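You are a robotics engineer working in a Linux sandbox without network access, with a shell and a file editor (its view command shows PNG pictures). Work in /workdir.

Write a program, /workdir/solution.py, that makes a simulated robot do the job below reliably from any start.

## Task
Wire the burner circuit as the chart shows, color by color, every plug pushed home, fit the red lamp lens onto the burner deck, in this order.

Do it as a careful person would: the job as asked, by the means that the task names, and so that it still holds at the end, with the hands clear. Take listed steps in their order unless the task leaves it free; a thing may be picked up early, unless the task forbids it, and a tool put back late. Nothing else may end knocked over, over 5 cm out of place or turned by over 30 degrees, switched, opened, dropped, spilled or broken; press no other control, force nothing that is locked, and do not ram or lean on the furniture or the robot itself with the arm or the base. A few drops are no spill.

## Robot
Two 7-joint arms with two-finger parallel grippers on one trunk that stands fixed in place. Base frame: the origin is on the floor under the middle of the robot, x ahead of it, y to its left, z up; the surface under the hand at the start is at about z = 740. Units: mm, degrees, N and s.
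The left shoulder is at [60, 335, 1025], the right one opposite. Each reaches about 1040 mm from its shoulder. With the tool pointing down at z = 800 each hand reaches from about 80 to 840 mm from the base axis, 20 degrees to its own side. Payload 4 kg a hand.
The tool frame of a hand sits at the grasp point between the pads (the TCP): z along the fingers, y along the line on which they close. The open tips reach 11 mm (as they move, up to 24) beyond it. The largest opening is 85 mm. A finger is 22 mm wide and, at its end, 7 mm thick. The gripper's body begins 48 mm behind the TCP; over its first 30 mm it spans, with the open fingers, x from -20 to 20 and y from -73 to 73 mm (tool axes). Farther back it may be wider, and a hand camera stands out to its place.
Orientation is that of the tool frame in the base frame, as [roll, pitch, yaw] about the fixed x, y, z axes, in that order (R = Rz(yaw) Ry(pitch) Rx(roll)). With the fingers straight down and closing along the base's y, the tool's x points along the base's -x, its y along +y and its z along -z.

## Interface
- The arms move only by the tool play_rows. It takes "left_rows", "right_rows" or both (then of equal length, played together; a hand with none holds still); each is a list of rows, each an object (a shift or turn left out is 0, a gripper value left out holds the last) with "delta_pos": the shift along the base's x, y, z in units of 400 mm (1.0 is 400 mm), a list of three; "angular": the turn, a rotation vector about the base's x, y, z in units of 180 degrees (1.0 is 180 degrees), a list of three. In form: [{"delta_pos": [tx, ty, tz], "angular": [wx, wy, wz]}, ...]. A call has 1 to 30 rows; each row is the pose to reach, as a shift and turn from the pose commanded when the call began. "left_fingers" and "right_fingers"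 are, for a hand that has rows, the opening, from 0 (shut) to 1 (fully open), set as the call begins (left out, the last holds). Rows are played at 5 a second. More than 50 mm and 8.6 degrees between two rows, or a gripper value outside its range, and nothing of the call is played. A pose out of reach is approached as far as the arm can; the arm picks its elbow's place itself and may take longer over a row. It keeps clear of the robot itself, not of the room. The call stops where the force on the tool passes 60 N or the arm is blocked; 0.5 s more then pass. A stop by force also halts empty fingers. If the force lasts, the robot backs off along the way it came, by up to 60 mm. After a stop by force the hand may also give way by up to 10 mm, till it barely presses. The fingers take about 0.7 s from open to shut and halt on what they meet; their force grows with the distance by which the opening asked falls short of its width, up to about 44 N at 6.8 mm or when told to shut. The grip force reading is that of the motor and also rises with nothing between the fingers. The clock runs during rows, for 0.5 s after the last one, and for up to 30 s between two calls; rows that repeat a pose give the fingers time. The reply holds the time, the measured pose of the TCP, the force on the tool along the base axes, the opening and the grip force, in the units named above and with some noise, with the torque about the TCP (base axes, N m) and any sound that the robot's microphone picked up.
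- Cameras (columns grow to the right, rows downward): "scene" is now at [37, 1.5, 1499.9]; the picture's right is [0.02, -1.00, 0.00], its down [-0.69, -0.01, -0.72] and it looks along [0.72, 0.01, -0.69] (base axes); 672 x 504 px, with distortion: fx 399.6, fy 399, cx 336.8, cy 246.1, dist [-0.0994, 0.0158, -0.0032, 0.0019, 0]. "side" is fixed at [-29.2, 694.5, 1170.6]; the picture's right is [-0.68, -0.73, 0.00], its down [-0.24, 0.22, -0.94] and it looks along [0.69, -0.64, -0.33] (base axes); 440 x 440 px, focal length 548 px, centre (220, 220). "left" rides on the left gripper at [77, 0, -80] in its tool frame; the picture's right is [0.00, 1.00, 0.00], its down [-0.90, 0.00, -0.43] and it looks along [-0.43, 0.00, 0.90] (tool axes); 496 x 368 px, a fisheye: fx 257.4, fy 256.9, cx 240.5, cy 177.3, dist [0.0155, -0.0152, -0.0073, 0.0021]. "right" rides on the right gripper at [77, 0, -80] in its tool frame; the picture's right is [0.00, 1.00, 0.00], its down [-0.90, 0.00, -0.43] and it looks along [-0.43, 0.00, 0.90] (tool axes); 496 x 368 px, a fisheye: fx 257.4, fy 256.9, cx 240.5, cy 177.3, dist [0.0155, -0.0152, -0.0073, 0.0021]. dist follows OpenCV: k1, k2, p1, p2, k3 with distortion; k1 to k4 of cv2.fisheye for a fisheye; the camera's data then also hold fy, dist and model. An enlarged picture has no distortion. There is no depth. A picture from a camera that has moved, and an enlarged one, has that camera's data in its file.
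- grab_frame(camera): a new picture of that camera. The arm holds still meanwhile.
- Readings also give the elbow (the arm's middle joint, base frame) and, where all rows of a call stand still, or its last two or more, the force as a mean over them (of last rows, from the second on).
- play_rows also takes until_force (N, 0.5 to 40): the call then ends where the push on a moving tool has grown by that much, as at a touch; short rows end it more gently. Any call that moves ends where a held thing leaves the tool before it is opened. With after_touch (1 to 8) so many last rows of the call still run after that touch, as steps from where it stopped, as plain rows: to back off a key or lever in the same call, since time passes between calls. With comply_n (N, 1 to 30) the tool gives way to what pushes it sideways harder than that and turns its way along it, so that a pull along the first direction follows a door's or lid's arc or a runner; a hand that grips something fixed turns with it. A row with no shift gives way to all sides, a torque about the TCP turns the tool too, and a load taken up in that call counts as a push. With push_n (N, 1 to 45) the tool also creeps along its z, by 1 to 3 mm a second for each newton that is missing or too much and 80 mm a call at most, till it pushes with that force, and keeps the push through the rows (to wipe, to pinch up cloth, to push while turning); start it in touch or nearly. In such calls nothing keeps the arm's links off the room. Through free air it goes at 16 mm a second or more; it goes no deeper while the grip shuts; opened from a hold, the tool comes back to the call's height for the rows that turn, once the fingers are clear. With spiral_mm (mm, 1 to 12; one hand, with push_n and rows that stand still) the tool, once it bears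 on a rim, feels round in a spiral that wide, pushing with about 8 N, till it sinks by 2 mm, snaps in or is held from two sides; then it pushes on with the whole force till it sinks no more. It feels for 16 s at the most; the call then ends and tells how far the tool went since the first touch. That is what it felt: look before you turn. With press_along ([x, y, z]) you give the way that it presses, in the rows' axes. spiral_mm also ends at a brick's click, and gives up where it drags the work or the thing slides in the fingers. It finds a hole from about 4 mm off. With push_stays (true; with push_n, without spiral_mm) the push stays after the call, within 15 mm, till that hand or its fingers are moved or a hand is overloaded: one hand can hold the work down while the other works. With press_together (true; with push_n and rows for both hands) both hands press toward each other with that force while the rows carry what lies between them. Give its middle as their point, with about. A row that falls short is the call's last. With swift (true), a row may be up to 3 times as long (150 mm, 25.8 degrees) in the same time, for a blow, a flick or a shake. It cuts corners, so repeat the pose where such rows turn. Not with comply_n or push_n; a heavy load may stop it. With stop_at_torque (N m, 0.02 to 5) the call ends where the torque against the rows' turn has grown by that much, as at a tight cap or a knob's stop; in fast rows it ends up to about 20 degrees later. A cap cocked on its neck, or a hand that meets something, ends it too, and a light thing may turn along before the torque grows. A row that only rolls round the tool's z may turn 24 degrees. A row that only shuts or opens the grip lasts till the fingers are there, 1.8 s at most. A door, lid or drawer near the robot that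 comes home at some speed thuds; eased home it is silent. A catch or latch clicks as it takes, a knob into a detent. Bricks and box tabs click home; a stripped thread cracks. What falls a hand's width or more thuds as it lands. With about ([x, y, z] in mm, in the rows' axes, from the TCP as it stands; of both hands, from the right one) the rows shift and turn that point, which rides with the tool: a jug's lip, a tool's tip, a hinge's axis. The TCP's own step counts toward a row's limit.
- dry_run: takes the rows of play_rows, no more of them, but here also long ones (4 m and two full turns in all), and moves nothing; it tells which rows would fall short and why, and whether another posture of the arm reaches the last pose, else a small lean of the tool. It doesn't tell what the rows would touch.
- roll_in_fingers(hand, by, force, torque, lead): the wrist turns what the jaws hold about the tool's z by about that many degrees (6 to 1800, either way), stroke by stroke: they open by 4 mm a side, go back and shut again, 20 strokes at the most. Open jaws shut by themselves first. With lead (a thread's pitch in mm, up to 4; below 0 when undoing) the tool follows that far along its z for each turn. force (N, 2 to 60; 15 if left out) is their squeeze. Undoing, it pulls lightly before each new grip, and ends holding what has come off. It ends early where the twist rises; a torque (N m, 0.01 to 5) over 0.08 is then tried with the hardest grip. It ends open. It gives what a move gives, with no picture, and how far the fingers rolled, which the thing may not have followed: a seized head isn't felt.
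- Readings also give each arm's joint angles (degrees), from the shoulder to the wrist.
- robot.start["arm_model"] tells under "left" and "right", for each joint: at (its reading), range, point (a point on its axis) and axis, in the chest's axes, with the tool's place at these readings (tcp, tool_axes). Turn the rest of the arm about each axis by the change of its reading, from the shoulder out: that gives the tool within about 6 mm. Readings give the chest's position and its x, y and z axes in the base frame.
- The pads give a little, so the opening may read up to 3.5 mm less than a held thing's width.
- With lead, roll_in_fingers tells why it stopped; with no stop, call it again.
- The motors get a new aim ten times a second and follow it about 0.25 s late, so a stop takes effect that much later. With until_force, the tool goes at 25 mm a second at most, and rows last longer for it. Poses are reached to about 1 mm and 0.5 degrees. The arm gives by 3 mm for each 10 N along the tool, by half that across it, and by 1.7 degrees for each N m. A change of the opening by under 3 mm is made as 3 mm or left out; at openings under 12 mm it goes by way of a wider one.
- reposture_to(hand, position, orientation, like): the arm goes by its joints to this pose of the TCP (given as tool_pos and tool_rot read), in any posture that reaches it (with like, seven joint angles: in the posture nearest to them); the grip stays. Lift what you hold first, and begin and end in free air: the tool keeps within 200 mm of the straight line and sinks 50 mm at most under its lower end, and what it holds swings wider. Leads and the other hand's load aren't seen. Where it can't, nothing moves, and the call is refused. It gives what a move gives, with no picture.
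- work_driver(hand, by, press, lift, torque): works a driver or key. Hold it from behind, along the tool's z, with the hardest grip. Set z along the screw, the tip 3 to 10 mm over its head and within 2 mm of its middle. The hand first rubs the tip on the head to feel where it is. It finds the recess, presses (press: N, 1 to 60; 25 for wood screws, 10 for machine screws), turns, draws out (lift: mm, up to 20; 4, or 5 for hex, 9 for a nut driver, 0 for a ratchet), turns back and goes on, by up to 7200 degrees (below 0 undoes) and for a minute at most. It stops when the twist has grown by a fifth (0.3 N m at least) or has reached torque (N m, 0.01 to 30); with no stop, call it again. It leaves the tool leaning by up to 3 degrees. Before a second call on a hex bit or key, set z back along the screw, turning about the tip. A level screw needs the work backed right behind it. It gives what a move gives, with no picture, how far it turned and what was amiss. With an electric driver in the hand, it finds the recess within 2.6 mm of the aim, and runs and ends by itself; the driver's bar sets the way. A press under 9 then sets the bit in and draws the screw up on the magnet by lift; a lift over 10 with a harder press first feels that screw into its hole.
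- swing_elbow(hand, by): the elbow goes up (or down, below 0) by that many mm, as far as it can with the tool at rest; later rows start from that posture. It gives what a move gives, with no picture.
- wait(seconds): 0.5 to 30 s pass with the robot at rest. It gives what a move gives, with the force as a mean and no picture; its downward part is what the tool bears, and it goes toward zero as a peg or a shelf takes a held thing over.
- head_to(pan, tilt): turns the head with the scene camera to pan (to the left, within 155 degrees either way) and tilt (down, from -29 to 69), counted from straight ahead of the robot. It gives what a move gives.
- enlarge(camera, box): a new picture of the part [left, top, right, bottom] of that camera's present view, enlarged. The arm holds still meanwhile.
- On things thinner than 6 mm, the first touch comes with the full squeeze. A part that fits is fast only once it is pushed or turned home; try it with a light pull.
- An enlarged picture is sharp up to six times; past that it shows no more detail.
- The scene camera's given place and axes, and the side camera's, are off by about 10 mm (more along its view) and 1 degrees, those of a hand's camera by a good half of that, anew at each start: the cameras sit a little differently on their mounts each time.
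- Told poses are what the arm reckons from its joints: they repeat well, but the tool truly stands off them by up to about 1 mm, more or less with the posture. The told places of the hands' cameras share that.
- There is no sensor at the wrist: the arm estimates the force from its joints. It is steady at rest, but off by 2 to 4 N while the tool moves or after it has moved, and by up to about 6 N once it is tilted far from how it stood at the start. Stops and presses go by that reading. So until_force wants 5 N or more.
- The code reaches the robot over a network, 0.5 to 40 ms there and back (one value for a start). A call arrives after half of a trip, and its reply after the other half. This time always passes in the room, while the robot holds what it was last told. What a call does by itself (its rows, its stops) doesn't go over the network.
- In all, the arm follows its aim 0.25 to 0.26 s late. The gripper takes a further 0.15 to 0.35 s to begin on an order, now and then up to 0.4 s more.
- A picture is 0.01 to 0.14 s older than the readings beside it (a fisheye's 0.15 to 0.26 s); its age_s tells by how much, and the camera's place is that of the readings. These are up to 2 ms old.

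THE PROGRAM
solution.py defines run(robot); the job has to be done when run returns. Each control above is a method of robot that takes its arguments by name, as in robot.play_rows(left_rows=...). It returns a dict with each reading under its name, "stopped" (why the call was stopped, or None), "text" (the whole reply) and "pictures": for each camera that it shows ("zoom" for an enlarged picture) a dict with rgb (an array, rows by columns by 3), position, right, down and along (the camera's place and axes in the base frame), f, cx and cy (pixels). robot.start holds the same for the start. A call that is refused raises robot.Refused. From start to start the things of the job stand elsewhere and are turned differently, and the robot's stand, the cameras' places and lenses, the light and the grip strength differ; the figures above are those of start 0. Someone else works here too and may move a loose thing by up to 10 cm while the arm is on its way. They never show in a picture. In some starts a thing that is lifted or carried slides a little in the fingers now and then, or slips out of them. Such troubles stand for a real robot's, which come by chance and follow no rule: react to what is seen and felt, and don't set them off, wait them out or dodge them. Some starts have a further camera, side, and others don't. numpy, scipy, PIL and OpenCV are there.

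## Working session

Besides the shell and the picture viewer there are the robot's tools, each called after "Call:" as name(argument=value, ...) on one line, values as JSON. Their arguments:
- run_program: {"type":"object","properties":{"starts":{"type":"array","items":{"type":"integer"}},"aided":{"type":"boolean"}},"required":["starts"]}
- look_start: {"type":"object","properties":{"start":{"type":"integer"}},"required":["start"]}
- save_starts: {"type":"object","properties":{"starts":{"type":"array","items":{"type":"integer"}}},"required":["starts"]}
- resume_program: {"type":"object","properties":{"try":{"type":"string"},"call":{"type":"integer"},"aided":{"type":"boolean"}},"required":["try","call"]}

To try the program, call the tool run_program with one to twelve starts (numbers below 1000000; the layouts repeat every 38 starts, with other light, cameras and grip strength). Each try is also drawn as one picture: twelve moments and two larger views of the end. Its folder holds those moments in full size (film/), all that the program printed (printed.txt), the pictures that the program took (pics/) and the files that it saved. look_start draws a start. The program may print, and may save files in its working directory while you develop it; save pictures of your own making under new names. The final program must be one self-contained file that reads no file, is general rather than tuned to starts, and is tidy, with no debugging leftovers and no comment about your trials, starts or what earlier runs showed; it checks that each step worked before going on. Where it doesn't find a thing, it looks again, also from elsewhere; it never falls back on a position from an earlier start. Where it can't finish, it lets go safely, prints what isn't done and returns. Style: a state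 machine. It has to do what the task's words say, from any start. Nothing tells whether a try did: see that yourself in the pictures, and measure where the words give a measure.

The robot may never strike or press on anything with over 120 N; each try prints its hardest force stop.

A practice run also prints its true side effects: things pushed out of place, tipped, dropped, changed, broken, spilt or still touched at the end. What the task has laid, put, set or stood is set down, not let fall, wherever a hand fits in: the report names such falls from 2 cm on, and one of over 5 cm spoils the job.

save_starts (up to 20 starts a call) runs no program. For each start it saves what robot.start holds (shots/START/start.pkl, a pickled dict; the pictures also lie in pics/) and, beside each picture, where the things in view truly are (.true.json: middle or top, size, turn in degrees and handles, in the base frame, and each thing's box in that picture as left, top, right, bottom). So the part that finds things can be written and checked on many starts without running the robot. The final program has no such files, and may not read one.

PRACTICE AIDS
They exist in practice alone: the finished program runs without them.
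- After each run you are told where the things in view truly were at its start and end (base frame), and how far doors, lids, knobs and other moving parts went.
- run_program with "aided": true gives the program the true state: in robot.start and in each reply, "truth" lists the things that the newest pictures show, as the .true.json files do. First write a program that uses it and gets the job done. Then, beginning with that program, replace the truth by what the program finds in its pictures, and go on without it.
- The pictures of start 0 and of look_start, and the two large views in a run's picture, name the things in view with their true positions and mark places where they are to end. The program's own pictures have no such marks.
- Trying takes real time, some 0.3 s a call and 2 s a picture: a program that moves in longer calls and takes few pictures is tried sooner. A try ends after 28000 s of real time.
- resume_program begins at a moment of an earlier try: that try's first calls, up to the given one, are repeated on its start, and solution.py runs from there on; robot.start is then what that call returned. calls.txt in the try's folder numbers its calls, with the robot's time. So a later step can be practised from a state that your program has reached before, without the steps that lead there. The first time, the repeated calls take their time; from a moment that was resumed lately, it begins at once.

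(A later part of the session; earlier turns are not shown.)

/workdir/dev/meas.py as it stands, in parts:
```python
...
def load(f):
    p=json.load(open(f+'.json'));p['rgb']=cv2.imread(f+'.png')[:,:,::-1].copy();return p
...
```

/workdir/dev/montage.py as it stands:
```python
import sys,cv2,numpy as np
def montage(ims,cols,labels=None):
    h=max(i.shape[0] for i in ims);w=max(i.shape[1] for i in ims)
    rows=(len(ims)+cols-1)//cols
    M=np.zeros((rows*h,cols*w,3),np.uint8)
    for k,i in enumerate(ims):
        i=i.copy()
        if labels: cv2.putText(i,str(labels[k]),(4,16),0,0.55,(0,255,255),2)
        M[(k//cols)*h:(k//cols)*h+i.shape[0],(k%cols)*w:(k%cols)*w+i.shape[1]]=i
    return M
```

```bash
cd /workdir && cat src/e_robot.py && cat dev/hooks.py
```

```text
# ---------------------------------------------------------------- the robot

class Trouble(Exception):
    """A step did not come out as it should."""


class Arm:
    """One arm: its readings, its geometry and what it holds."""

    def __init__(self, body, name):
        start = body.reply
        model = start["arm_model"][name]
        self.body, self.name = body, name
        self.side = 1 if name == "left" else -1
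        self.azimuth = 180 - 40 * self.side
        self.joints_at = vec(*model["at"])
        self.pivots = np.array(model["point"]) + start["chest position"]
        self.hinges = unit(np.array(model["axis"], float))
        self.tool_at = Frame(vec(*model["tcp"]) + start["chest position"], np.array(model["tool_axes"], float).T)
        self.wrist = self.tool_at.inner(self.pivots[5])
        self.aim = self.tool
        self.plug = None
        self.upright = False

    @property
    def tool(self):
        reply = self.body.reply
        return Frame(vec(*reply[self.name + "_tool_pos"]), turn("xyz", reply[self.name + "_tool_rot"]))

    @property
    def opening(self):
        return self.body.reply[self.name + "_grip_width"]

    @property
    def force(self):
        return vec(*self.body.reply[self.name + "_ft_force"])

    def shifted(self, shift):
        return Frame(self.aim.origin + shift, self.aim.axes)

    def stretch(self, pose):
        """The distance from shoulder to wrist in a pose."""
        return length(pose.outer(self.wrist) - self.pivots[1])

    def eased(self, pose, about, limit=700):
        """The pose, leaned toward the shoulder round a point till the arm's stretch is within limit."""
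        hinge = unit(np.cross(UP, self.pivots[1] - about))
        for lean in range(46):
            axes = spin(hinge * lean)
            leaned = Frame(about + axes @ (pose.origin - about), axes @ pose.axes)
            if self.stretch(leaned) <= limit:
                break
        return leaned

    def forward(self, joints):
        """The tool's frame and the joints' pivots and hinges at these joint angles."""
        axes, shift, pivots, hinges = np.eye(3), np.zeros(3), [], []
        for pivot, hinge, step in zip(self.pivots, self.hinges, spin(self.hinges * (joints - self.joints_at)[:, None])):
            pivots.append(axes @ pivot + shift)
            hinges.append(axes @ hinge)
            shift, axes = shift + axes @ (pivot - step @ pivot), axes @ step
        return Frame(axes @ self.tool_at.origin + shift, axes @ self.tool_at.axes), np.array(pivots), np.array(hinges)

    def posture(self, pose, style):
        """Joint angles for a pose, with the elbow drawn toward the style's place."""
        elbow, joints = vec(*style[0]) * [1, self.side, 1], vec(*style[1])
        for remaining in range(80, 0, -1):
            tool, pivots, hinges = self.forward(joints)
            error = np.concatenate([(pose.origin - tool.origin) / 300,
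                                    Rotation.from_matrix(pose.axes @ tool.axes.T).as_rotvec()])
            jacobian = np.vstack([np.cross(hinges, tool.origin - pivots).T / 300, hinges.T])
            inverse = jacobian.T @ np.linalg.inv(jacobian @ jacobian.T + 1e-4 * np.eye(6))
            step = inverse @ error
            if remaining > 8:
                pull = np.cross(hinges, pivots[3] - pivots) @ (elbow - pivots[3]) / 300 ** 2
                pull[3:] = 0
                step += 0.4 * (pull - inverse @ jacobian @ pull)
            joints = joints + np.degrees(step * min(1, 0.3 / max(1e-9, abs(step).max())))
        return joints


# Postures: where the left elbow is drawn to (the right one opposite), and joint angles to search from.
ELBOW_OUT = ((250, 850, 1150), (0, 70, -70, 100, 100, 60, 90))
ELBOW_UP = ((200, 500, 1500), (0, 50, -20, 90, 0, 60, 60))


class Body:
    """The robot's controls, in terms of poses and views."""

    def __init__(self, robot):
        self.robot, self.reply = robot, robot.start
        self.left, self.right = self.arms = Arm(self, "left"), Arm(self, "right")
        self.mounts = {name: np.zeros(6) for name in ("scene", "left", "right")}
        self.lenses = dict(robot.start["pictures"])
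        self.eyes = {}
        for arm in self.arms:
            told = View(arm.name, self.lenses[arm.name], None).told
            self.eyes[arm.name] = Frame(arm.tool.inner(told.origin), arm.tool.axes.T @ told.axes)

    def other(self, arm):
        return self.right if arm is self.left else self.left

    def call(self, control, **arguments):
        try:
            reply = getattr(self.robot, control)(**arguments)
        except self.robot.Refused as refusal:
            raise Trouble(f"{control} was refused: {refusal}") from refusal
        if "left_tool_pos" in reply:
            self.reply = reply
        return reply

    def wait(self, seconds):
        self.call("wait", seconds=seconds)

    def play(self, goals, step=40.0, rest=0, opening=None, **options):
        """Moves the arms straight toward their goals, step mm a row, in one call."""
        ways = {arm: (goal.origin - arm.aim.origin,
                      Rotation.from_matrix(goal.axes @ arm.aim.axes.T).as_rotvec(degrees=True))
                for arm, goal in goals.items()}
        count = int(np.ceil(max(max(length(shift) / step, length(swing) / 8, 1) for shift, swing in ways.values())))
        count = min(count, 30 - rest)
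        shares = np.minimum(np.arange(1, count + rest + 1) / count, 1)
        for arm, (shift, swing) in ways.items():
            options[arm.name + "_rows"] = [{"delta_pos": (shift * share / 400).tolist(),
                                            "angular": (swing * share / 180).tolist()} for share in shares]
            if opening is not None:
                options[arm.name + "_fingers"] = opening / FULL_OPENING
        reply = self.call("play_rows", **options)
        cut = reply["stopped"] or "push_n" in options or any("out of reach" in key for key in reply)
        for arm, goal in goals.items():
            astray = length(goal.origin - arm.tool.origin) > 2.5 + 0.35 * length(arm.force)
            arm.aim = arm.tool if cut or astray else goal
        return reply

    def move(self, goals, **options):
        """Like play, but the goals have to be reached."""
        self.play(goals, **options)
        for arm, goal in goals.items():
            if length(arm.tool.origin - goal.origin) > 12:
                raise Trouble(f"the {arm.name} arm fell short of its goal")

    def settle(self, arm, goal):
        """Takes up what little is left between the tool and its goal."""
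        for _ in range(2):
            if length(arm.tool.origin - goal.origin) > 0.9:
                arm.aim = arm.tool
                self.move({arm: goal}, step=6, rest=1)

    def grip(self, arm, opening):
        self.play({arm: arm.aim}, rest=3, opening=opening)

    def travel(self, arm, goal, style=ELBOW_OUT):
        """Takes an arm through free air to a pose in a well-placed posture."""
        self.call("reposture_to", hand=arm.name, position=goal.origin.tolist(),
                  orientation=Rotation.from_matrix(goal.axes).as_euler("xyz", degrees=True).tolist(),
                  like=arm.posture(goal, style).tolist())
        arm.aim = goal if length(goal.origin - arm.tool.origin) < 2.5 else arm.tool

    def turn_head(self, point):
        sight = point - self.lenses["scene"]["position"]
        self.call("head_to", pan=float(np.degrees(np.arctan2(sight[1], sight[0]))),
                  tilt=float(min(np.degrees(np.arctan2(-sight[2], length(sight[:2]))), 68)))
        self.lenses["scene"] = self.call("grab_frame", camera="scene")["pictures"]["scene"]

    def look(self, name, point, radius):
        """An enlarged view of what lies within radius of a point."""
        lens = self.lenses[name]
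        if name == "scene":
            local = View(name, lens, self.mounts[name]).camera().inner(point)
            off = length(local[:2]) / local[2]
            off *= 1 + lens["dist"][0] * off ** 2
        else:
            local = self.eyes[name].inner(getattr(self, name).tool.inner(point))
            off = np.arctan2(length(local[:2]), local[2])
        size = vec(*lens["rgb"].shape[1::-1])
        half = np.clip(lens["f"] * radius / length(local), size[0] / 13, size[1] / 2)
        middle = vec(lens["cx"], lens["cy"]) + lens["f"] * off * unit(local[:2] + 1e-9)
        middle = np.clip(middle, half, size - half)
        box = np.concatenate([middle - half, middle + half]).round().astype(int).tolist()
        picture = self.call("enlarge", camera=name, box=box)["pictures"]["zoom"]
        return View(name, picture, self.mounts[name], [(arm.tool, arm.opening) for arm in self.arms])

    def aiming(self, arm, point, axes, distance):
        """The pose with these axes from which the hand's camera sees a point clear of the fingers."""
        return Frame(point - axes @ (self.eyes[arm.name].origin + unit(vec(-0.3, 0, 1)) * distance), axes)



# ================= development hooks (not part of the final program) =================
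import pickle as _pk, time as _tm, traceback as _tb, os as _os
np.set_printoptions(suppress=True, precision=1, linewidth=200)
_D = dict(n=0, truth=[], job=None, pic=0)
def _log(*a):
    with open('log.txt', 'a') as f: print(*a, file=f)
_call = Body.call
def _hcall(self, control, **kw):
    _D['n'] += 1
    try: r = _call(self, control, **kw)
    except Trouble as e:
        _log('  #%d REFUSED' % _D['n'], e); raise
    if control in ('enlarge', 'grab_frame'):
        _D['truth'] = r.get('truth', []); _D['pic'] = r['pictures'].get('zoom'); return r
    if control == 'head_to': return r
    ex = {k[:40]: str(v)[:70] for k, v in r.items() if k not in self.robot.start and 'allow' not in k and 'mean force' not in k}
    s = '  #%d %.0fs %s' % (_D['n'], r['clock'], control[:4])
    for arm in self.arms:
        if arm.name + '_rows' in kw or kw.get('hand') == arm.name or (control == 'wait' and arm.plug is not None):
            s += ' %s%s F%s w%.1f' % (arm.name[0].upper(), arm.tool.origin, arm.force.round(), arm.opening)
            if control == 'reposture_to': s += ' q%s' % np.round(r[arm.name + '_joint angles']).astype(int)
            elif arm.plug is not None and _D['job'].wires and arm.upright:
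                d = arm.plug.out_of(arm.tool).shoulder - _D['job'].socket(arm)
                if length(d) < 35: s += ' REL%s' % d
    _log(s, {k: v for k, v in kw.items() if k in ('until_force', 'push_n', 'spiral_mm')} or '', ex or '', 'STOP ' + str(r['stopped'])[:60] if r['stopped'] else '')
    return r
Body.call = _hcall
_look = Body.look
def _hlook(self, name, point, radius):
    v = _look(self, name, point, radius); v.n = _D['n']; v.truth = _D['truth']
    _os.makedirs('v', exist_ok=True)
    _pk.dump(dict(name=name, picture=_D['pic'], mount=v.mount.copy(), truth=v.truth, point=point,
                  hands=[(t.origin, t.axes, o) for t, o in v.hands], state=_D.get('state'),
                  colour=_D['job'].colour if _D['job'].wires else None,
                  deck=None if _D['job'].deck is None else (_D['job'].deck.origin, _D['job'].deck.axes)), open('v/%04d.pkl' % v.n, 'wb'))
    return v
Body.look = _hlook
def _vs(view, colour, p):
    T = [t for t in view.truth if t['name'] == colour + ' bullet plug']
    s = '%s tilt %.1f az %.0f s%.2f' % (p.at(-9), angle_between(p.axis, -UP), azimuth_of(p.axis), p.score)
    if T:
        t = min(T, key=lambda t: length(p.at(-9) - t['centre'])); s += ' err%s truetilt %d' % (p.at(-9) - t['centre'], t['tilt'])
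    return s
def _wrap(name, show):
    f = globals()[name]
    def g(*a, **k):
        t = _tm.process_time(); r = f(*a, **k); _log('   >', name, '%.1fs' % (_tm.process_time() - t), show(r, *a)); return r
    globals()[name] = g
def _keep(views, r):
    with open('fits.pkl', 'ab') as f: _pk.dump(([v.n for v in views], [(p.shoulder, p.axis, p.score) for p in r]), f)
    return [v.n for v in views]
_wrap('fit_plug', lambda r, views, c, *a: '%s %s' % (_keep(views, [r]), _vs(views[-1], c, r)))
_wrap('hanging_plug', lambda r, views, c, *a: r and '%s %s' % ([v.n for v in views], _vs(views[-1], c, r)))
_wrap('lying_plugs', lambda r, view, c, *a: '%s %s' % (_keep([view], r), ' | '.join(_vs(view, c, p) for p in r[:3])))
_wrap('find_deck', lambda r, *a: r and (r.origin, azimuth_of(r.axes[:, 0])))
_wrap('adjust', lambda r, s, d, m: (r[0].origin, round(azimuth_of(r[0].axes[:, 0]), 2), round(r[1], 2), [len(x[1]) for x in s], m))
_wrap('socket_shift', lambda r, v, *a: (v.n, r))
def _state(name):
    f = getattr(Job, name)
    def g(self, *a):
        _D['job'] = self; _D['state'] = name; _log('==', name, self.wires[0][0] if self.wires else '', 'after #%d' % _D['n'])
        try: return f(self, *a)
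        except Exception as e:
            _log('!! TROUBLE', name, e if isinstance(e, Trouble) else _tb.format_exc()); raise
    g.__name__ = name; setattr(Job, name, g)
for _n in 'survey calibrate find_wire inspect_wire lift_wire catch_plug change_over measure_plugs insert_plug check_wire hang_wire unplug recover find_lens lift_lens fit_lens check_lens find_lamp finish'.split():
    if hasattr(Job, _n): _state(_n)
```

```bash
cd /workdir && cat src/f_job.py
```

```text
# ---------------------------------------------------------------- the job

LEAN = 35
HANG_HEIGHT = 1080
HANG_DROP = 220
HANG_TWISTS = (0, 35, 0, -12)
# Toward which side of the deck the wrist leans over a socket, so that the hand clears the plugs already in.
LEAN_TOWARD = {"supply L1": 145, "supply L2": 145, "switch P": 190, "switch H1": 180, "switch H2": 175}


def holding(plug, azimuth):
    """The tool pose that holds a plug just behind its shoulder, with the pin ahead of the fingers."""
    tilt = align(-UP, plug.axis)
    axes = tilt @ attitude(azimuth, LEAN)
    corner = plug.at(-5) + tilt @ heading(azimuth) * 5
    return Frame(corner - axes @ vec(FINGER_HALF, 0, FINGER_TIP), axes)


USUAL_HOLD = Plug(np.zeros(3), -UP).into(holding(Plug(np.zeros(3), -UP), 180))


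def presenting(held, shoulder, azimuth):
    """The tool pose that puts a held plug's shoulder at a place with the pin straight down."""
    axes = attitude(azimuth, LEAN)
    axes = align(axes @ held.axis, -UP) @ axes
    return Frame(shoulder - axes @ held.shoulder, axes)


def well_held(held):
    """Whether a plug lies in the fingers so that it can be pushed home."""
    body = held.shoulder - held.axis * np.arange(0.5, BODY_LENGTH)[:, None]
    pinched = np.sum((abs(body[:, 0]) < FINGER_HALF) & (body[:, 2] < FINGER_TIP))
    proud = (held.shoulder - vec(FINGER_HALF, 0, FINGER_TIP)) @ held.axis
    return pinched >= 9 and proud > 1.2 and 20 < np.degrees(np.arctan2(held.axis[0], held.axis[2])) < 47


def clutter(view, points):
    """The share of the points that lie on something other than the bare table."""
    return float(np.max([view.sample(view.paint(colour), points) for colour in ("black", *HUES)], 0).mean())


class Job:
    """The state machine: each state is a method that gives the next state."""

    def __init__(self, robot):
        self.body = Body(robot)
        self.deck = None
        self.calibrated = False
        self.wires = list(CHART)
        self.seated = set()
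        self.lens_fitted = False
        self.leads = []
        self.target = None
        self.holder = None
        self.misses = 0
        self.setbacks = 0

    # -- places

    @property
    def colour(self):
        return self.wires[0][0]

    def socket_name(self, arm):
        return self.wires[0][1 if arm.side > 0 else 2]

    def socket(self, arm):
        return self.deck.outer(SOCKETS[self.socket_name(arm)])

    def lean_over(self, arm):
        return LEAN_TOWARD.get(self.socket_name(arm), arm.azimuth) + azimuth_of(self.deck.axes[:, 0])

    def bench(self, height, sideways=0.0):
        """The place in front of the deck where the hands pass the wire between them."""
        x, y, _ = self.deck.origin
        return vec(max(x - 170, 370), max(y - 140, -180) + sideways, height)

    def hanging_pose(self, arm):
        """The pose in which the wire arches away from the hand's camera and hangs over the bench."""
        azimuth = arm.azimuth + arm.side * HANG_TWISTS[self.misses % len(HANG_TWISTS)]
        axes = attitude(azimuth, 12 if arm.upright else 30)
        return Frame(self.bench(HANG_HEIGHT) + heading(azimuth) * 55 - axes[:, 2] * 22, axes)

    def park(self, arm):
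        pose = Frame(vec(400, 330 * arm.side, 1020), attitude(arm.azimuth, 30))
        if length(arm.tool.origin - pose.origin) > 20:
            if arm.tool.origin[2] < 900:
                self.body.play({arm: arm.shifted(UP * (930 - arm.tool.origin[2]))})
            self.body.travel(arm, pose)

    # -- the deck

    def survey(self):
        body = self.body
        for arm in body.arms:
            self.park(arm)
        for sideways in (0, 150, -150):
            middle = vec(580, sideways, TABLE_Z)
            body.turn_head(middle)
            self.deck = find_deck(body.look("scene", middle, 380))
            if self.deck is not None:
                return self.calibrate
        raise Trouble("the burner deck is not to be seen")

    def calibrate(self):
        """Looks at the sockets from many sides to learn where the deck and the cameras really are."""
        body = self.body
        middle = self.deck.outer((5, 60, 40))
        views = [body.look("scene", middle, 130)]
        for arm in body.arms:
            for index, (swing, lean, distance) in enumerate(
                    ((0, 20, 260), (-10, 36, 200), (10, 30, 190), (45, 30, 220), (45, 8, 220))):
                pose = body.aiming(arm, middle, attitude(arm.azimuth + swing * arm.side, lean), distance)
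                pose = arm.eased(pose, middle)
                if index == 0:
                    body.travel(arm, pose)
                body.play({arm: pose}, rest=2, opening=0)
                views.append(body.look(arm.name, middle, 115))
            self.park(arm)
        for reach, slack in ((35, 3.0), (4, 2.0), (1, 1.0)):
            sightings = [(view, find_sockets(view, self.deck, reach, slack)) for view in views]
            sightings = [(view, seen) for view, seen in sightings if len(seen) >= 5]
            if any(sum(view.name == arm.name for view, _ in sightings) < 3 for arm in body.arms):
                raise Trouble("the sockets are not to be seen")
            self.deck, miss = adjust(sightings, self.deck, body.mounts)
        if miss > 0.6:
            raise Trouble("the views of the sockets do not agree")
        self.calibrated = True
        return self.find_wire

    # -- from the table into the hands

    def find_wire(self):
        """Looks over the table for plugs of the colour in turn."""
        body = self.body
        for arm in body.arms:
            self.park(arm)
        found = []
        for sideways in (310, -310):
            middle = self.deck.outer((0, sideways, BODY_RADIUS))
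            body.turn_head(middle)
            found += lying_plugs(body.look("scene", middle, 240), self.colour, middle, 330)
        self.leads = sorted(found, key=lambda plug: -plug.score)[:3]
        return self.inspect_wire

    def inspect_wire(self):
        """Takes a near look at the most promising place and picks the plug that is best to take."""
        body = self.body
        if not self.leads:
            raise Trouble(f"the {self.colour} wire is not to be seen")
        lead = self.leads.pop(0)
        place = lead.at(-12)
        arm = body.left if place[1] > self.deck.origin[1] else body.right
        self.park(body.other(arm))
        pose = arm.eased(body.aiming(arm, place, attitude(180 + 90 * arm.side), 250), place, 680)
        body.travel(arm, pose, ELBOW_UP)
        body.grip(arm, 22)
        view = body.look(arm.name, place, 120)
        plugs = [plug for plug in lying_plugs(view, self.colour, place, 130) if plug.score > 0.7]
        if not plugs:
            return self.inspect_wire

        def cost(plug):
            across = np.cross(UP, plug.axis)
            prints = grid(np.arange(-24, 1, 2), (-19, -16, -13, -10, 10, 13, 16, 19))
            points = plug.shoulder + prints[:, :1] * plug.axis + prints[:, 1:] * across - UP * 3
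            stretch = arm.stretch(Frame(plug.at(-12) + UP * 20, attitude(0)))
            return 4 * clutter(view, points) + max(stretch - 690, 0) / 120 + stretch / 2000 - plug.score

        self.holder, self.target = arm, min(plugs, key=cost)
        return self.lift_wire

    def lift_wire(self):
        body, arm = self.body, self.holder

        def grasp(plug):
            middle = plug.at(-12)
            pose = Frame(middle + UP * (FINGER_TIP - 4.2), attitude(azimuth_of(plug.axis)))
            pose = arm.eased(pose, middle, 722)
            lowest = pose.outer(grid((-FINGER_HALF, FINGER_HALF), (-15, 15), (FINGER_TIP,)))[:, 2].min()
            return Frame(pose.origin + UP * (middle[2] - 4.4 - lowest), pose.axes)

        plug = self.target
        pose = grasp(plug)
        body.move({arm: Frame(pose.origin - pose.axes[:, 2] * 30, pose.axes)}, rest=2)
        view = body.look(arm.name, plug.at(-10), 45)
        plugs = [other for other in lying_plugs(view, self.colour, plug.at(-12), 12) if other.score > 0.6]
        if not plugs:
            self.leads = [plug]
            return self.inspect_wire
        height = plug.shoulder[2]
        plug = fit_plug([view], self.colour, plugs[0],
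                        lambda fit: vec((fit.shoulder[2] - height) / 0.5, fit.axis[2] / 0.02))
        pose = grasp(plug)
        body.move({arm: Frame(pose.origin + UP * 12, pose.axes)}, step=10)
        body.play({arm: pose}, step=3, until_force=8)
        body.grip(arm, 0)
        if not 8.5 < arm.opening < 12.5:
            body.grip(arm, 22)
            body.play({arm: arm.shifted(UP * 60)}, step=20)
            raise Trouble(f"the {self.colour} plug was missed")
        arm.plug, arm.upright = plug.into(arm.tool), False
        body.play({arm: arm.eased(arm.shifted(UP * 50), arm.tool.origin + UP * 50, 715)}, step=15)
        high = vec(min(plug.shoulder[0], 720), plug.shoulder[1], HANG_HEIGHT)
        body.play({arm: arm.eased(Frame(high, arm.tool.axes), high, 700)}, step=25)
        self.check_holds()
        front = vec(self.bench(0)[0], high[1], HANG_HEIGHT + 20)
        body.play({arm: Frame(front, arm.tool.axes)}, step=30)
        self.check_holds()
        body.travel(arm, self.hanging_pose(arm))
        return self.catch_plug

    def check_holds(self):
        """Raises Trouble if a plug has left a hand."""
        lost = [arm for arm in self.body.arms if arm.plug is not None and arm.opening < 5]
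        for arm in lost:
            arm.plug = None
        if lost:
            raise Trouble(f"a {self.colour} plug slipped out")

    def sight_hanging(self, arm, near, reach):
        """The plug that hangs from the holder, seen by both hands at once, or None."""
        views = [self.body.look(hand.name, near, reach + 25) for hand in (arm, self.holder)]
        guess = hanging_plug(views, self.colour, near, reach)
        if guess is None or guess.score < 0.55:
            return None
        plug = fit_plug(views, self.colour, guess, lambda fit: (fit.shoulder - guess.shoulder) / 4,
                        (2.0, 1.4, 0.9, 0.5, 0.3))
        return plug if plug.score > 0.3 and angle_between(plug.axis, -UP) < 40 else None

    def await_hanging(self, arm, near, reach):
        """The hanging plug, once two looks in a row show it at the same place."""
        last = None
        for attempt in range(10):
            self.check_holds()
            plug = self.sight_hanging(arm, near, reach) if last is None else self.sight_hanging(arm, last.at(-12), 30)
            if plug is not None and last is not None and length(plug.at(-12) - last.at(-12)) < 1.5 + 0.2 * attempt:
                return plug
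            if plug is None and last is None and attempt >= 2:
                break
            last = plug
            self.body.wait(0.5 + 0.25 * (attempt % 3))
        self.misses += 1
        raise Trouble(f"the hanging {self.colour} plug is not to be seen at rest")

    def catch_plug(self):
        """The free hand takes the plug that hangs from the holder."""
        body = self.body
        arm = body.other(self.holder)
        near = self.bench(HANG_HEIGHT - HANG_DROP)
        body.move({arm: body.aiming(arm, near, attitude(arm.azimuth, LEAN), 240)}, rest=3, opening=FULL_OPENING)
        plug = self.await_hanging(arm, near, 85)
        back = unit(heading(arm.azimuth) + 0.4 * UP)
        for _ in range(3):
            pose, last = holding(plug, arm.azimuth), plug
            body.move({arm: Frame(pose.origin + back * 24, pose.axes)}, step=25, rest=2, opening=45)
            plug = self.await_hanging(arm, plug.at(-12), 30)
            if length(plug.at(-12) - last.at(-12)) < 5:
                break
        body.move({arm: holding(plug, arm.azimuth)}, step=10, rest=1, opening=32)
        body.grip(arm, 0)
        if not 8.5 < arm.opening < 12.5:
            self.misses += 1
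            body.grip(arm, 45)
            raise Trouble(f"the hanging {self.colour} plug was missed")
        self.note_hold(arm, plug)
        return self.measure_plugs if self.holder.upright else self.change_over

    @staticmethod
    def note_hold(arm, plug):
        held = plug.into(arm.tool)
        arm.plug, arm.upright = Plug(held.shoulder * [1, 0, 1], unit(held.axis * [1, 0, 1])), True

    def level_hands(self, height):
        """Brings both hands, with the wire slack between them, side by side over the bench."""
        body = self.body
        high, low = sorted(body.arms, key=lambda arm: -arm.tool.origin[2])
        if high.tool.origin[2] > low.tool.origin[2] + 120:
            aside = vec(0, high.side, 0)
            body.move({high: high.shifted(aside * 40 - UP * 100), low: low.shifted(UP * 90 - aside * 60)}, step=25)
        body.move({arm: Frame(self.bench(height, 70 * arm.side), attitude(arm.azimuth, 30)) for arm in body.arms},
                  step=25)

    def change_over(self):
        """The hand that has its plug well rises; the other, the holder so far, sinks and lets its plug hang."""
        body, old = self.body, self.holder
        new = body.other(old)
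        self.level_hands(HANG_HEIGHT - 80)
        self.check_holds()
        body.move({old: Frame(self.bench(HANG_HEIGHT - 160, 60 * old.side), old.aim.axes),
                   new: self.hanging_pose(new)}, step=25, rest=1)
        self.check_holds()
        self.let_go(old, 45)
        self.holder = new
        return self.catch_plug

    def let_go(self, arm, opening):
        """Opens the fingers and draws them off the wire."""
        self.body.grip(arm, opening)
        arm.plug = None
        away = unit(arm.aim.axes[:, 0] * [1, 1, 0])
        self.body.play({arm: arm.shifted(away * 50 - arm.aim.axes[:, 2] * 50)}, step=15)

    def fit_held(self, arm, views, known, doubt):
        """Fits the plug between an arm's fingers, within about doubt mm of a known pose."""
        tool = arm.tool

        def constraints(fit):
            local = fit.into(tool)
            return np.concatenate([(local.shoulder - known.shoulder) / vec(doubt, 0.6, doubt),
                                   (local.axis - known.axis) / vec(doubt / 30, 0.02, doubt / 30)])

        return fit_plug(views, self.colour, known.out_of(tool), constraints, (0.6, 0.4, 0.3)).into(tool)

    def measure_plugs(self):
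        """Brings the hands side by side, so that each plug is seen by both hands' cameras."""
        body = self.body
        busy = [arm for arm in body.arms if arm.plug is not None]
        if len(busy) == 2 and abs(body.left.tool.origin[2] - body.right.tool.origin[2]) > 120:
            self.level_hands(HANG_HEIGHT - 100)
        if len(busy) == 2 and body.left.tool.origin[0] < self.bench(0)[0] + 40:
            middle = self.bench(900)
        else:
            middle = (self.socket(body.left) + self.socket(body.right)) / 2 + vec(-30, 0, 120)
        middle = middle + UP * 15 * (self.misses % 3)
        goals = {arm: presenting(arm.plug if arm in busy and well_held(arm.plug) else USUAL_HOLD,
                                 middle + vec(0, 48 * arm.side, 0), arm.azimuth) for arm in body.arms}
        body.move({arm: Frame(vec(*arm.aim.origin[:2], goals[arm].origin[2]), arm.aim.axes) for arm in body.arms},
                  step=25)
        body.move(goals, step=25, rest=3)
        self.check_holds()
        for arm in busy:
            place = arm.plug.out_of(arm.tool)
            views = [body.look(arm.name, place.at(-9), 38), body.look(body.other(arm).name, place.at(0), 34)]
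            arm.plug = self.fit_held(arm, views, search_held(views, self.colour, arm.plug, arm.tool), 2.0)
        for arm in busy:
            if not well_held(arm.plug):
                self.holder = arm
                return self.change_over if len(busy) == 2 else self.unplug
        return self.insert_plug

    # -- into the sockets

    def press(self, arm, force, seconds=1.6, **options):
        """Pushes straight down; tells whether something snapped home."""
        reply = self.body.play({arm: arm.aim}, rest=int(5 * seconds), push_n=force, press_along=[0, 0, -1], **options)
        return any(sound in str(reply.get("heard")) for sound in ("snap", "click"))

    def insert_plug(self):
        body = self.body
        waiting = [arm for arm in body.arms if arm.plug is not None]
        arm = min(waiting, key=lambda arm: not self.socket_name(arm).startswith(("supply", "lamp", "element")))
        other = body.other(arm)
        socket, azimuth = self.socket(arm), self.lean_over(arm)

        def over(shift):
            return presenting(arm.plug, socket + shift, azimuth)

        def height():
            return (arm.plug.out_of(arm.tool).shoulder - socket)[2]

        if other.plug is None:
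            self.stand_aside(other)
        for shift in (vec(-30, 0, 115), UP * 28):
            goals = {arm: over(shift)}
            if other.plug is not None:
                beside = socket + vec(-30, 150 * other.side, max(shift[2], 85))
                goals[other] = presenting(other.plug, beside, other.azimuth)
            body.move(goals, step=25, rest=2)
            self.check_holds()
        view = body.look(arm.name, socket + UP * 22, 55)
        now = search_held([view], self.colour, arm.plug, arm.tool)
        marks = [arm.tool.outer([plug.at(0), plug.at(PIN_LENGTH)]) for plug in (arm.plug, now)]
        if abs(view.project(marks[0]) - view.project(marks[1])).max() > 1.0 * view.scale(socket):
            self.misses += 1
            raise Trouble(f"the {self.colour} plug has moved in the fingers")
        arm.plug = self.fit_held(arm, [view], arm.plug, 0.2)
        shift = socket_shift(view, self.deck, socket)
        socket = socket + (0 if shift is None else shift)
        body.move({arm: over(UP * (PIN_LENGTH + 2))}, step=6, rest=1)
        body.settle(arm, over(UP * (PIN_LENGTH + 2)))
        snapped = self.press(arm, 7)
        if height() > PIN_LENGTH - 3.5:
            snapped = self.press(arm, 9, spiral_mm=3)
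        for force in (18, 26, 34, 42):
            if not snapped and height() < PIN_LENGTH - 3.5:
                snapped = self.press(arm, force)
        if not snapped:
            self.misses += 1
            body.play({arm: arm.shifted(UP * 30)}, step=6)
            raise Trouble(f"the {self.colour} plug did not go home in {self.socket_name(arm)}")
        self.seated.add(self.socket_name(arm))
        self.let_go(arm, 20)
        self.stand_aside(arm)
        return self.insert_plug if other.plug is not None else self.check_wire

    def stand_aside(self, arm):
        """Takes an empty hand up and out of the other's way."""
        place = self.deck.outer((-130, 50 + 230 * arm.side, 230))
        self.body.play({arm: Frame(vec(*arm.aim.origin[:2], max(arm.aim.origin[2], place[2] - 30)), arm.aim.axes)})
        self.body.play({arm: Frame(place, attitude(arm.azimuth, LEAN))})

    def check_wire(self):
        self.wires.pop(0)
        self.misses = 0
        return self.find_wire if self.wires else None

    def unplug(self):
        raise RuntimeError("unplug")

    # -- after trouble

    def recover(self):
        """Sees what the hands still hold, and takes the work up from there."""
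        body = self.body
        if self.deck is None or not self.calibrated:
            return self.survey
        for arm in body.arms:
            if arm.opening < 5:
                arm.plug = None
        busy = [arm for arm in body.arms if arm.plug is not None]
        if len(busy) == 2:
            flat = [arm for arm in busy if not arm.upright]
            self.holder = flat[0] if flat else self.holder
            return self.change_over if flat else self.measure_plugs
        if any(self.socket_name(arm) in self.seated for arm in body.arms):
            return self.measure_plugs if busy else self.unplug
        if not busy:
            return self.find_wire
        self.holder = busy[0]
        return self.hang_wire

    def hang_wire(self):
        body, arm = self.body, self.holder
        free = body.other(arm)
        body.play({free: free.shifted(heading(free.azimuth) * 70 + UP * 40)}, step=25)
        self.park(free)
        body.move({arm: Frame(vec(*arm.aim.origin[:2], self.hanging_pose(arm).origin[2]), arm.aim.axes)}, step=25)
        body.move({arm: self.hanging_pose(arm)}, step=25)
        return self.catch_plug

    def run(self):
        state = self.survey
        while state is not None:
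            try:
                state = state()
            except Trouble as trouble:
                print(trouble)
                self.setbacks += 1
                state = self.recover if self.setbacks < 8 else None


def run(robot):
    Job(robot).run()
```

```bash
cd /workdir && ls runs/ && grep -n "#36[0-9] \|#37[0-5] " runs/014_start0/log.txt | cut -c1-260; echo; grep -n "TROUBLE" -B6 runs/014_start0/log.txt | cut -c1-220; cat dev/lib.py dev/sv.py dev/lg.sh
```

```text
003_start0
004_start0
005_start0
006_start0
007_start0
008_start0
009_start0
010_start0
011_start0
012_start0
013_start0
014_start0
379:  #361 463s play L[631.3 123.1 924.5] F[ 0. -0. -2.] w10.8 R[630.9 -39.5 923.3] F[-3. -1. -4.] w10.8   
380:  #362 465s play L[631.5 122.6 894.5] F[-1. -1. -2.] w10.8 R[661.  -39.4 836.3] F[-2.  1. -0.] w10.8 REL[ 0.1  0.3 27.7]   
383:  #364 466s play R[661.3 -39.9 824.1] F[-0. -0. -1.] w10.8 REL[ 0.5 -0.3 15.3]   
384:  #365 469s play R[660.7 -39.5 814.8] F[-2. -1.  6.] w10.8 REL[-0.   0.2  6.1] {'push_n': 7}  
385:  #366 471s play R[661.2 -39.  812.3] F[-4. -2. 17.] w10.8 REL[0.8 0.8 3.7] {'push_n': 18}  
386:  #367 473s play R[661.5 -38.7 811.4] F[-8. -5. 25.] w10.8 REL[1.3 1.3 2.9] {'push_n': 26}  
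387:  #368 476s play R[661.6 -39.1 805.8] F[-10.  -5.  33.] w10.4 REL[ 1.5  1.  -2.7] {'push_n': 34} {'heard': 'snap'} 
388:  #369 478s play R[661.5 -39.1 805.8] F[-1.  1. -2.] w20.0 REL[ 1.4  1.  -2.6]   
389:  #370 480s play R[646.2 -47.2 809. ] F[-2. -0. -2.] w20.0  {'stops so far': '1, the hardest at 86 N', 'stopped in row 5 (right hand)': 'the force on the tool passed its limit at 86 N (the readings are from '} STOP stopped in row 5 (right hand): the force 
390:  #371 481s play R[645.2 -46.6 938.7] F[ 0. -0. -2.] w20.0  {'stops so far': '1, the hardest at 86 N'} 
391:  #372 482s play R[ 516.4 -184.1  968.2] F[ 0.  0. -2.] w20.0  {'stops so far': '1, the hardest at 86 N'} 
393:  #373 483s play R[ 516.8 -183.7  968.2] F[ 0.  0. -2.] w20.0  {'stops so far': '1, the hardest at 86 N'} 
394:  #374 484s play R[ 516.9 -183.7  968.3] F[ 0.  0. -2.] w20.0  {'stops so far': '1, the hardest at 86 N'} 
395:  #375 486s play L[608.2  24.8 928.8] F[-0.  0. -2.] w10.4  {'stops so far': '1, the hardest at 86 N'} 

195-  #192 250s play L[517.8 274.5 970. ] F[ 1. -1.  0.] w20.0   
196-== insert_plug red after #192
197-  #193 250s play L[518.  274.6 969.6] F[ 2. -0.  0.] w20.0   
198-  #194 251s play L[518.  274.6 969.6] F[ 1. -0.  0.] w20.0   
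199-  #195 253s play R[573.2  72.1 929. ] F[-1. -1. -3.] w10.8   
200-  #196 255s play R[602.8  72.2 842. ] F[-4.  1. -2.] w10.8 REL[-0.8 -0.2 27.8]   
201:!! TROUBLE insert_plug the red plug has moved in the fingers
--
467-  #441 568s play L[470.9 -90.9 931.3] F[-0.  0. -2.] w10.4 R[ 470.7 -199.4  931.6] F[ 0.  0. -4.] w10.8  {'stops so far': '1, the hardest at 86 N'} 
468-   > fit_plug 0.1s [442, 443] [478.1 -96.9 909. ] tilt 0.7 az 98 s0.56 err[0.1 0.1 0. ] truetilt 0
469-   > fit_plug 0.1s [444, 445] [ 478.6 -193.2  909.5] tilt 0.6 az 7 s0.89 err[ 0.6 -0.2  0.5] truetilt 0
470-== insert_plug blue after #445
471-  #446 572s play L[598.  123.7 924.4] F[-0. -0. -2.] w10.4 R[597.7 -39.5 924.6] F[-0. -1. -2.] w10.8  {'stops so far': '1, the hardest at 86 N'} 
472-  #447 574s play L[598.2 123.5 894.4] F[ 1.  1. -0.] w10.4 R[627.4 -39.4 837.3] F[-2. -0. -2.] w10.8 REL[-0.1 -0.2 27.7]  {'stops so far': '1, the hardest at 86 N'} 
473:!! TROUBLE insert_plug the blue plug has moved in the fingers
import sys,glob,pickle,time,json
sys.path.insert(0,'/workdir/dev')
from montage import montage
for f in sorted(glob.glob('/workdir/src/*.py')): exec(compile(open(f).read(),f,'exec'))
np.set_printoptions(suppress=True,precision=2,linewidth=170)
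def draw(view,plugs,size=400,crop=None):
    I=np.clip(view.rgb[:,:,::-1],0,255).astype(np.uint8).copy()
    o=np.zeros(2);k=size/max(I.shape)
    if crop is not None and plugs:
        c=view.project(plugs[0].at(-8));r=crop*view.scale(plugs[0].shoulder);o=c-r;k=size/(2*r)
    I=cv2.warpAffine(I,np.array([[k,0,-o[0]*k],[0,k,-o[1]*k]]),(size,size),flags=cv2.INTER_CUBIC)
    for p in plugs:
        P=plug_outline(p,view.camera().origin)[0]
        for u,h in zip((view.project(P)-o)*k,view.hidden(P)):
            if abs(u).max()<5000: cv2.circle(I,(int(u[0]*8),int(u[1]*8)),8,(255,0,255) if h else (0,255,0),-1,cv2.LINE_AA,3)
    return I
def rundir(r):
    ds=sorted(glob.glob('/workdir/runs/*'))
    return ds[-1] if r=='-' else [d for d in ds if d.split('/')[-1].startswith(str(r))][0]
def loadv(r,n):
    d=pickle.load(open(rundir(r)+'/v/%04d.pkl'%n,'rb'))
    v=View(d['name'],d['picture'],d['mount'],[(Frame(a,b),o) for a,b,o in d['hands']]);v.d=d;v.n=n;v.truth=d['truth']
    v.deck=d['deck'] and Frame(*d['deck']);return v
def fits(r):
    out={}
    try:
      with open(rundir(r)+'/fits.pkl','rb') as f:
        while True:
            ns,ps=pickle.load(f)
            for n in ns: out[n]=[Plug(*p) for p in ps]
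    except (EOFError,FileNotFoundError): return out
# sv.py run size n n n ...   (n may be a-b)
exec(open('/workdir/dev/lib.py').read())
r=sys.argv[1];size=int(sys.argv[2]);F=fits(r);have=sorted(int(f[-8:-4]) for f in glob.glob(rundir(r)+'/v/*.pkl'))
ns=[]
for a in sys.argv[3:]:
    ns+=[n for n in have if int(a.split('-')[0])<=n<=int(a.split('-')[-1])]
ims=[draw(loadv(r,n),F.get(n,[]),size) for n in ns]
cv2.imwrite('/workdir/view/a.png',montage(ims,min(len(ims),max(1,1600//size)),['%d %s'%(n,loadv(r,n).name[0]) for n in ns]))
#!/bin/bash
# lg.sh run pattern
d=$(ls -d /workdir/runs/* | tail -1); [ "$1" != - ] && d=$(ls -d /workdir/runs/$1* | head -1)
grep -E "$2" $d/log.txt | sed -e "s/{'stopped in row[^}]*}//; s/'stopped in row[^}]*}//; s/STOP stopped in row.*/STOP/; s/'until_force'/uf/" | cut -c1-${3:-200}
```

```bash
cd /workdir && sed -n '360,375p' runs/014_start0/calls.txt | cut -c1-400; ls runs/014_start0 runs/014_start0/film; python - <<'E'
import json,glob
for f in sorted(glob.glob('shots/0/pics/*scene*.true.json')):
    for t in json.load(open(f)): print(t if isinstance(t,dict) else t)
E
```

```text
360 459.3 s enlarge
361 463.1 s play_rows
362 464.8 s play_rows
363 464.8 s enlarge
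364 466.5 s play_rows
365 468.8 s play_rows
366 471.1 s play_rows
367 473.4 s play_rows
368 475.7 s play_rows
369 478.2 s play_rows
370 479.6 s play_rows
371 480.9 s play_rows
372 482.4 s play_rows
373 483.1 s play_rows
374 483.8 s play_rows
375 486.0 s play_rows
runs/014_start0:
calls.txt
film
film.png
fits.pkl
log.txt
pics
printed.txt
solution.py
v

runs/014_start0/film:
00_0s.png
01_30s.png
02_57s.png
03_92s.png
04_134s.png
05_177s.png
06_248s.png
07_320s.png
08_423s.png
09_496s.png
10_537s.png
11_621s.png
time_s
things
```

```bash
cd /workdir && cat > solution.py <<'E'
import numpy as np, cv2
def run(robot):
    r=robot.start
    ims=[]
    def shots():
        row=[]
        for cam,box in (("scene",[230,150,470,390]),("side",[140,130,380,370])):
            p=robot.enlarge(camera=cam,box=box)["pictures"]["zoom"]["rgb"]
            row.append(cv2.resize(p,(400,400)))
        p=robot.grab_frame(camera="left")["pictures"]["left"]["rgb"]
        row.append(cv2.resize(p,(540,400)))
        ims.append(np.hstack(row))
    shots()
    d=np.array([-60.3,-50.6,41])/4
    for i in range(4):
        r=robot.play_rows(right_rows=[{"delta_pos":(d/400).tolist()}],until_force=15)
        print(r["right_tool_pos"],r["right_ft_force"],r["left_ft_force"],r["stopped"])
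        if i in (1,3): shots()
    cv2.imwrite("m.png",np.vstack(ims)[:,:,::-1])
E
```

```text
(no output)
```

Call:
resume_program(try="runs/014_start0", call=369)

```text
start 0: the program ran to its end; ended at 482 s after 13 calls; force stops 0; side effects: zone yellow lead b is still touched; zone red lead is still touched; picture: runs/015_start0/film.png
truly, at the start (base frame, mm): black wire middle [826.0, 325.0, 743.0]; black bullet plug middle [778.0, 247.0, 745.0], turned 157.0 degrees; black bullet plug middle [820.0, 234.0, 745.0], turned -13.0 degrees; red wire middle [657.0, 303.0, 743.0]; red bullet plug middle [639.0, 214.0, 745.0], turned 179.0 degrees; red bullet plug middle [683.0, 216.0, 745.0], turned 12.0 degrees; orange wire middle [504.0, 259.0, 743.0]; orange bullet plug middle [437.0, 197.0, 745.0], turned -26.0 degrees; orange bullet plug middle [474.0, 173.0, 745.0], turned -30.0 degrees; yellow wire middle [729.0, -335.0, 743.0]; yellow bullet plug middle [690.0, -252.0, 745.0], turned 15.0 degrees; yellow bullet plug middle [733.0, -243.0, 745.0], turned 15.0 degrees; blue wire middle [611.0, -397.0, 743.0]; blue bullet plug middle [578.0, -312.0, 745.0], turned 171.0 degrees; blue bullet plug middle [621.0, -307.0, 745.0], turned 19.0 degrees; burner deck middle [648.0, -5.0, 764.0], turned -90.0 degrees
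truly, at the end (base frame, mm): black wire middle [697.0, 100.0, 810.0]; black bullet plug middle [674.0, 145.0, 787.0], turned -171.0 degrees; black bullet plug middle [648.0, 81.0, 791.0], turned 111.0 degrees; red wire middle [615.0, 139.0, 868.0]; red bullet plug middle [614.0, 81.0, 791.0], turned -165.0 degrees; red bullet plug middle [628.0, 145.0, 787.0], turned 171.0 degrees; orange wire middle [708.0, 71.0, 820.0]; orange bullet plug middle [648.0, 53.0, 791.0], turned -113.0 degrees; orange bullet plug middle [707.0, 27.0, 787.0], turned 110.0 degrees; yellow wire middle [688.0, 65.0, 854.0]; yellow bullet plug middle [692.0, -29.0, 797.0], turned 11.0 degrees; yellow bullet plug middle [639.0, 117.0, 872.0], turned 64.0 degrees; blue wire middle [611.0, -397.0, 743.0]; blue bullet plug middle [578.0, -312.0, 745.0], turned 171.0 degrees; blue bullet plug middle [621.0, -307.0, 745.0], turned 19.0 degrees; burner deck middle [648.0, -5.0, 764.0], turned -90.0 degrees
[648.4, -49.8, 809.5] [2.7, 4.7, 7.3] [0.1, -0.6, -0.6] None
[630.5, -65.4, 811.9] [0.1, 1.0, -2.5] [0.0, -0.6, -0.7] None
[615.9, -78.0, 822.4] [0.2, 0.6, -4.9] [0.3, -0.8, -0.6] None
[600.5, -90.9, 832.1] [-0.2, 0.1, -3.9] [0.2, -0.9, -0.5] None
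```

View /workdir/runs/015_start0/m.png

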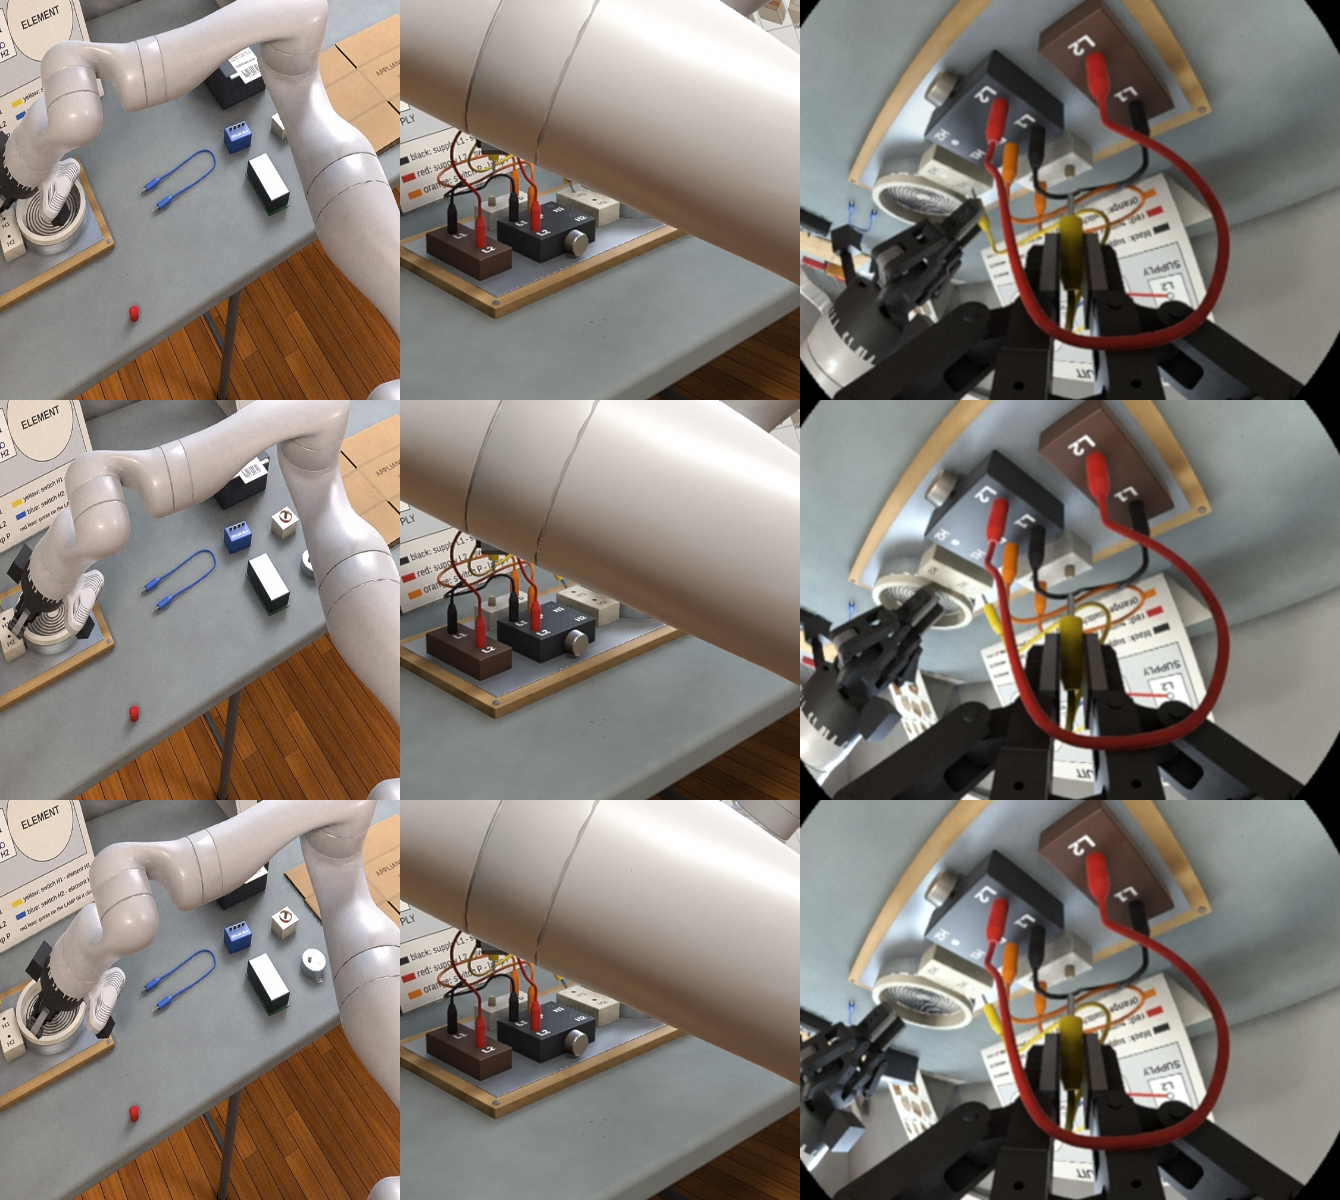

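```bash
cd /workdir && sed -n '372,382p;395,408p' runs/014_start0/log.txt | sed "s/{'stops so far[^}]*}//" | cut -c1-200; python dev/sv.py 014 400 357-363 377 197 448
```

```text
  #353 455s play L[ 432.5  -66.  1001. ] F[-0. -0.  1.] w10.8 R[ 472.9 -220.   963.5] F[-1.  2. -3.] w10.8   
  #354 456s play L[478.4 -75.  980. ] F[ 1. -1. -0.] w10.8 R[ 478.  -214.8  980.1] F[-3.  0. -4.] w10.8   
  #355 457s play L[478.  -75.  930.1] F[ 0. -0. -1.] w10.8 R[ 477.8 -214.5  930.3] F[-2.  1. -4.] w10.8   
  #356 458s play L[470.5 -90.4 930.6] F[ 0.  1. -2.] w10.8 R[ 470.8 -199.4  930.3] F[-2. -2. -3.] w10.8   
   > fit_plug 0.2s [357, 358] [477.9 -96.  908.5] tilt 0.6 az 145 s0.64 err[-0.1 -0.  -0.5] truetilt 0
   > fit_plug 0.2s [359, 360] [ 478.7 -192.8  908.9] tilt 0.8 az 194 s0.44 err[0.7 0.2 0.9] truetilt 0
== insert_plug yellow after #360
  #361 463s play L[631.3 123.1 924.5] F[ 0. -0. -2.] w10.8 R[630.9 -39.5 923.3] F[-3. -1. -4.] w10.8   
  #362 465s play L[631.5 122.6 894.5] F[-1. -1. -2.] w10.8 R[661.  -39.4 836.3] F[-2.  1. -0.] w10.8 REL[ 0.1  0.3 27.7]   
   > fit_plug 0.1s [363] [669.2 -32.8 814.9] tilt 0.3 az 337 s0.97 err[ 0.2  0.2 -0.1] truetilt 1
   > socket_shift 0.0s (363, array([ 0. , -0.2,  0. ]))
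  #375 486s play L[608.2  24.8 928.8] F[-0.  0. -2.] w10.4   
  #376 488s play L[638.7  24.3 841.5] F[-1.  0. -3.] w10.4 REL[ 0.1 -0.3 28.1]   
   > fit_plug 0.1s [377] [648.2  24.9 819.6] tilt 0.3 az 245 s0.75 err[0.2 0.9 0.6] truetilt 0
   > socket_shift 0.0s (377, array([0.1, 0.7, 0.3]))
  #378 489s play L[638.4  24.5 829.3] F[-2.  0. -1.] w10.4 REL[-0.2  0.  16. ]   
  #379 492s play L[638.4  25.1 818.6] F[-2.  2.  6.] w10.4 REL[-0.1  0.6  5.4] {'push_n': 7}  
  #380 494s play L[638.8  24.8 812.3] F[-6.  5. 18.] w10.4 REL[ 0.6  0.5 -0.8] {'push_n': 18} {'heard': 'snap', 'stops so far': '1, the hardest at 86 N'} 
  #381 496s play L[638.7  24.8 812.3] F[ 1.  0. -1.] w20.0 REL[ 0.6  0.5 -0.8]   
  #382 498s play L[558.9  24.6 840.5] F[-1. -3. -3.] w20.0   
  #383 499s play L[559.   25.3 940.1] F[ 0. -1. -2.] w20.0   
  #384 501s play L[517.7 274.6 969.7] F[ 1. -2. -2.] w20.0   
== check_wire yellow after #384
== find_wire blue after #384
  #385 503s repo L[ 400.5  330.7 1020.4] F[ 1. -2. -2.] w20.0 q[ -65   74 -137  123   64   91  149]   
```

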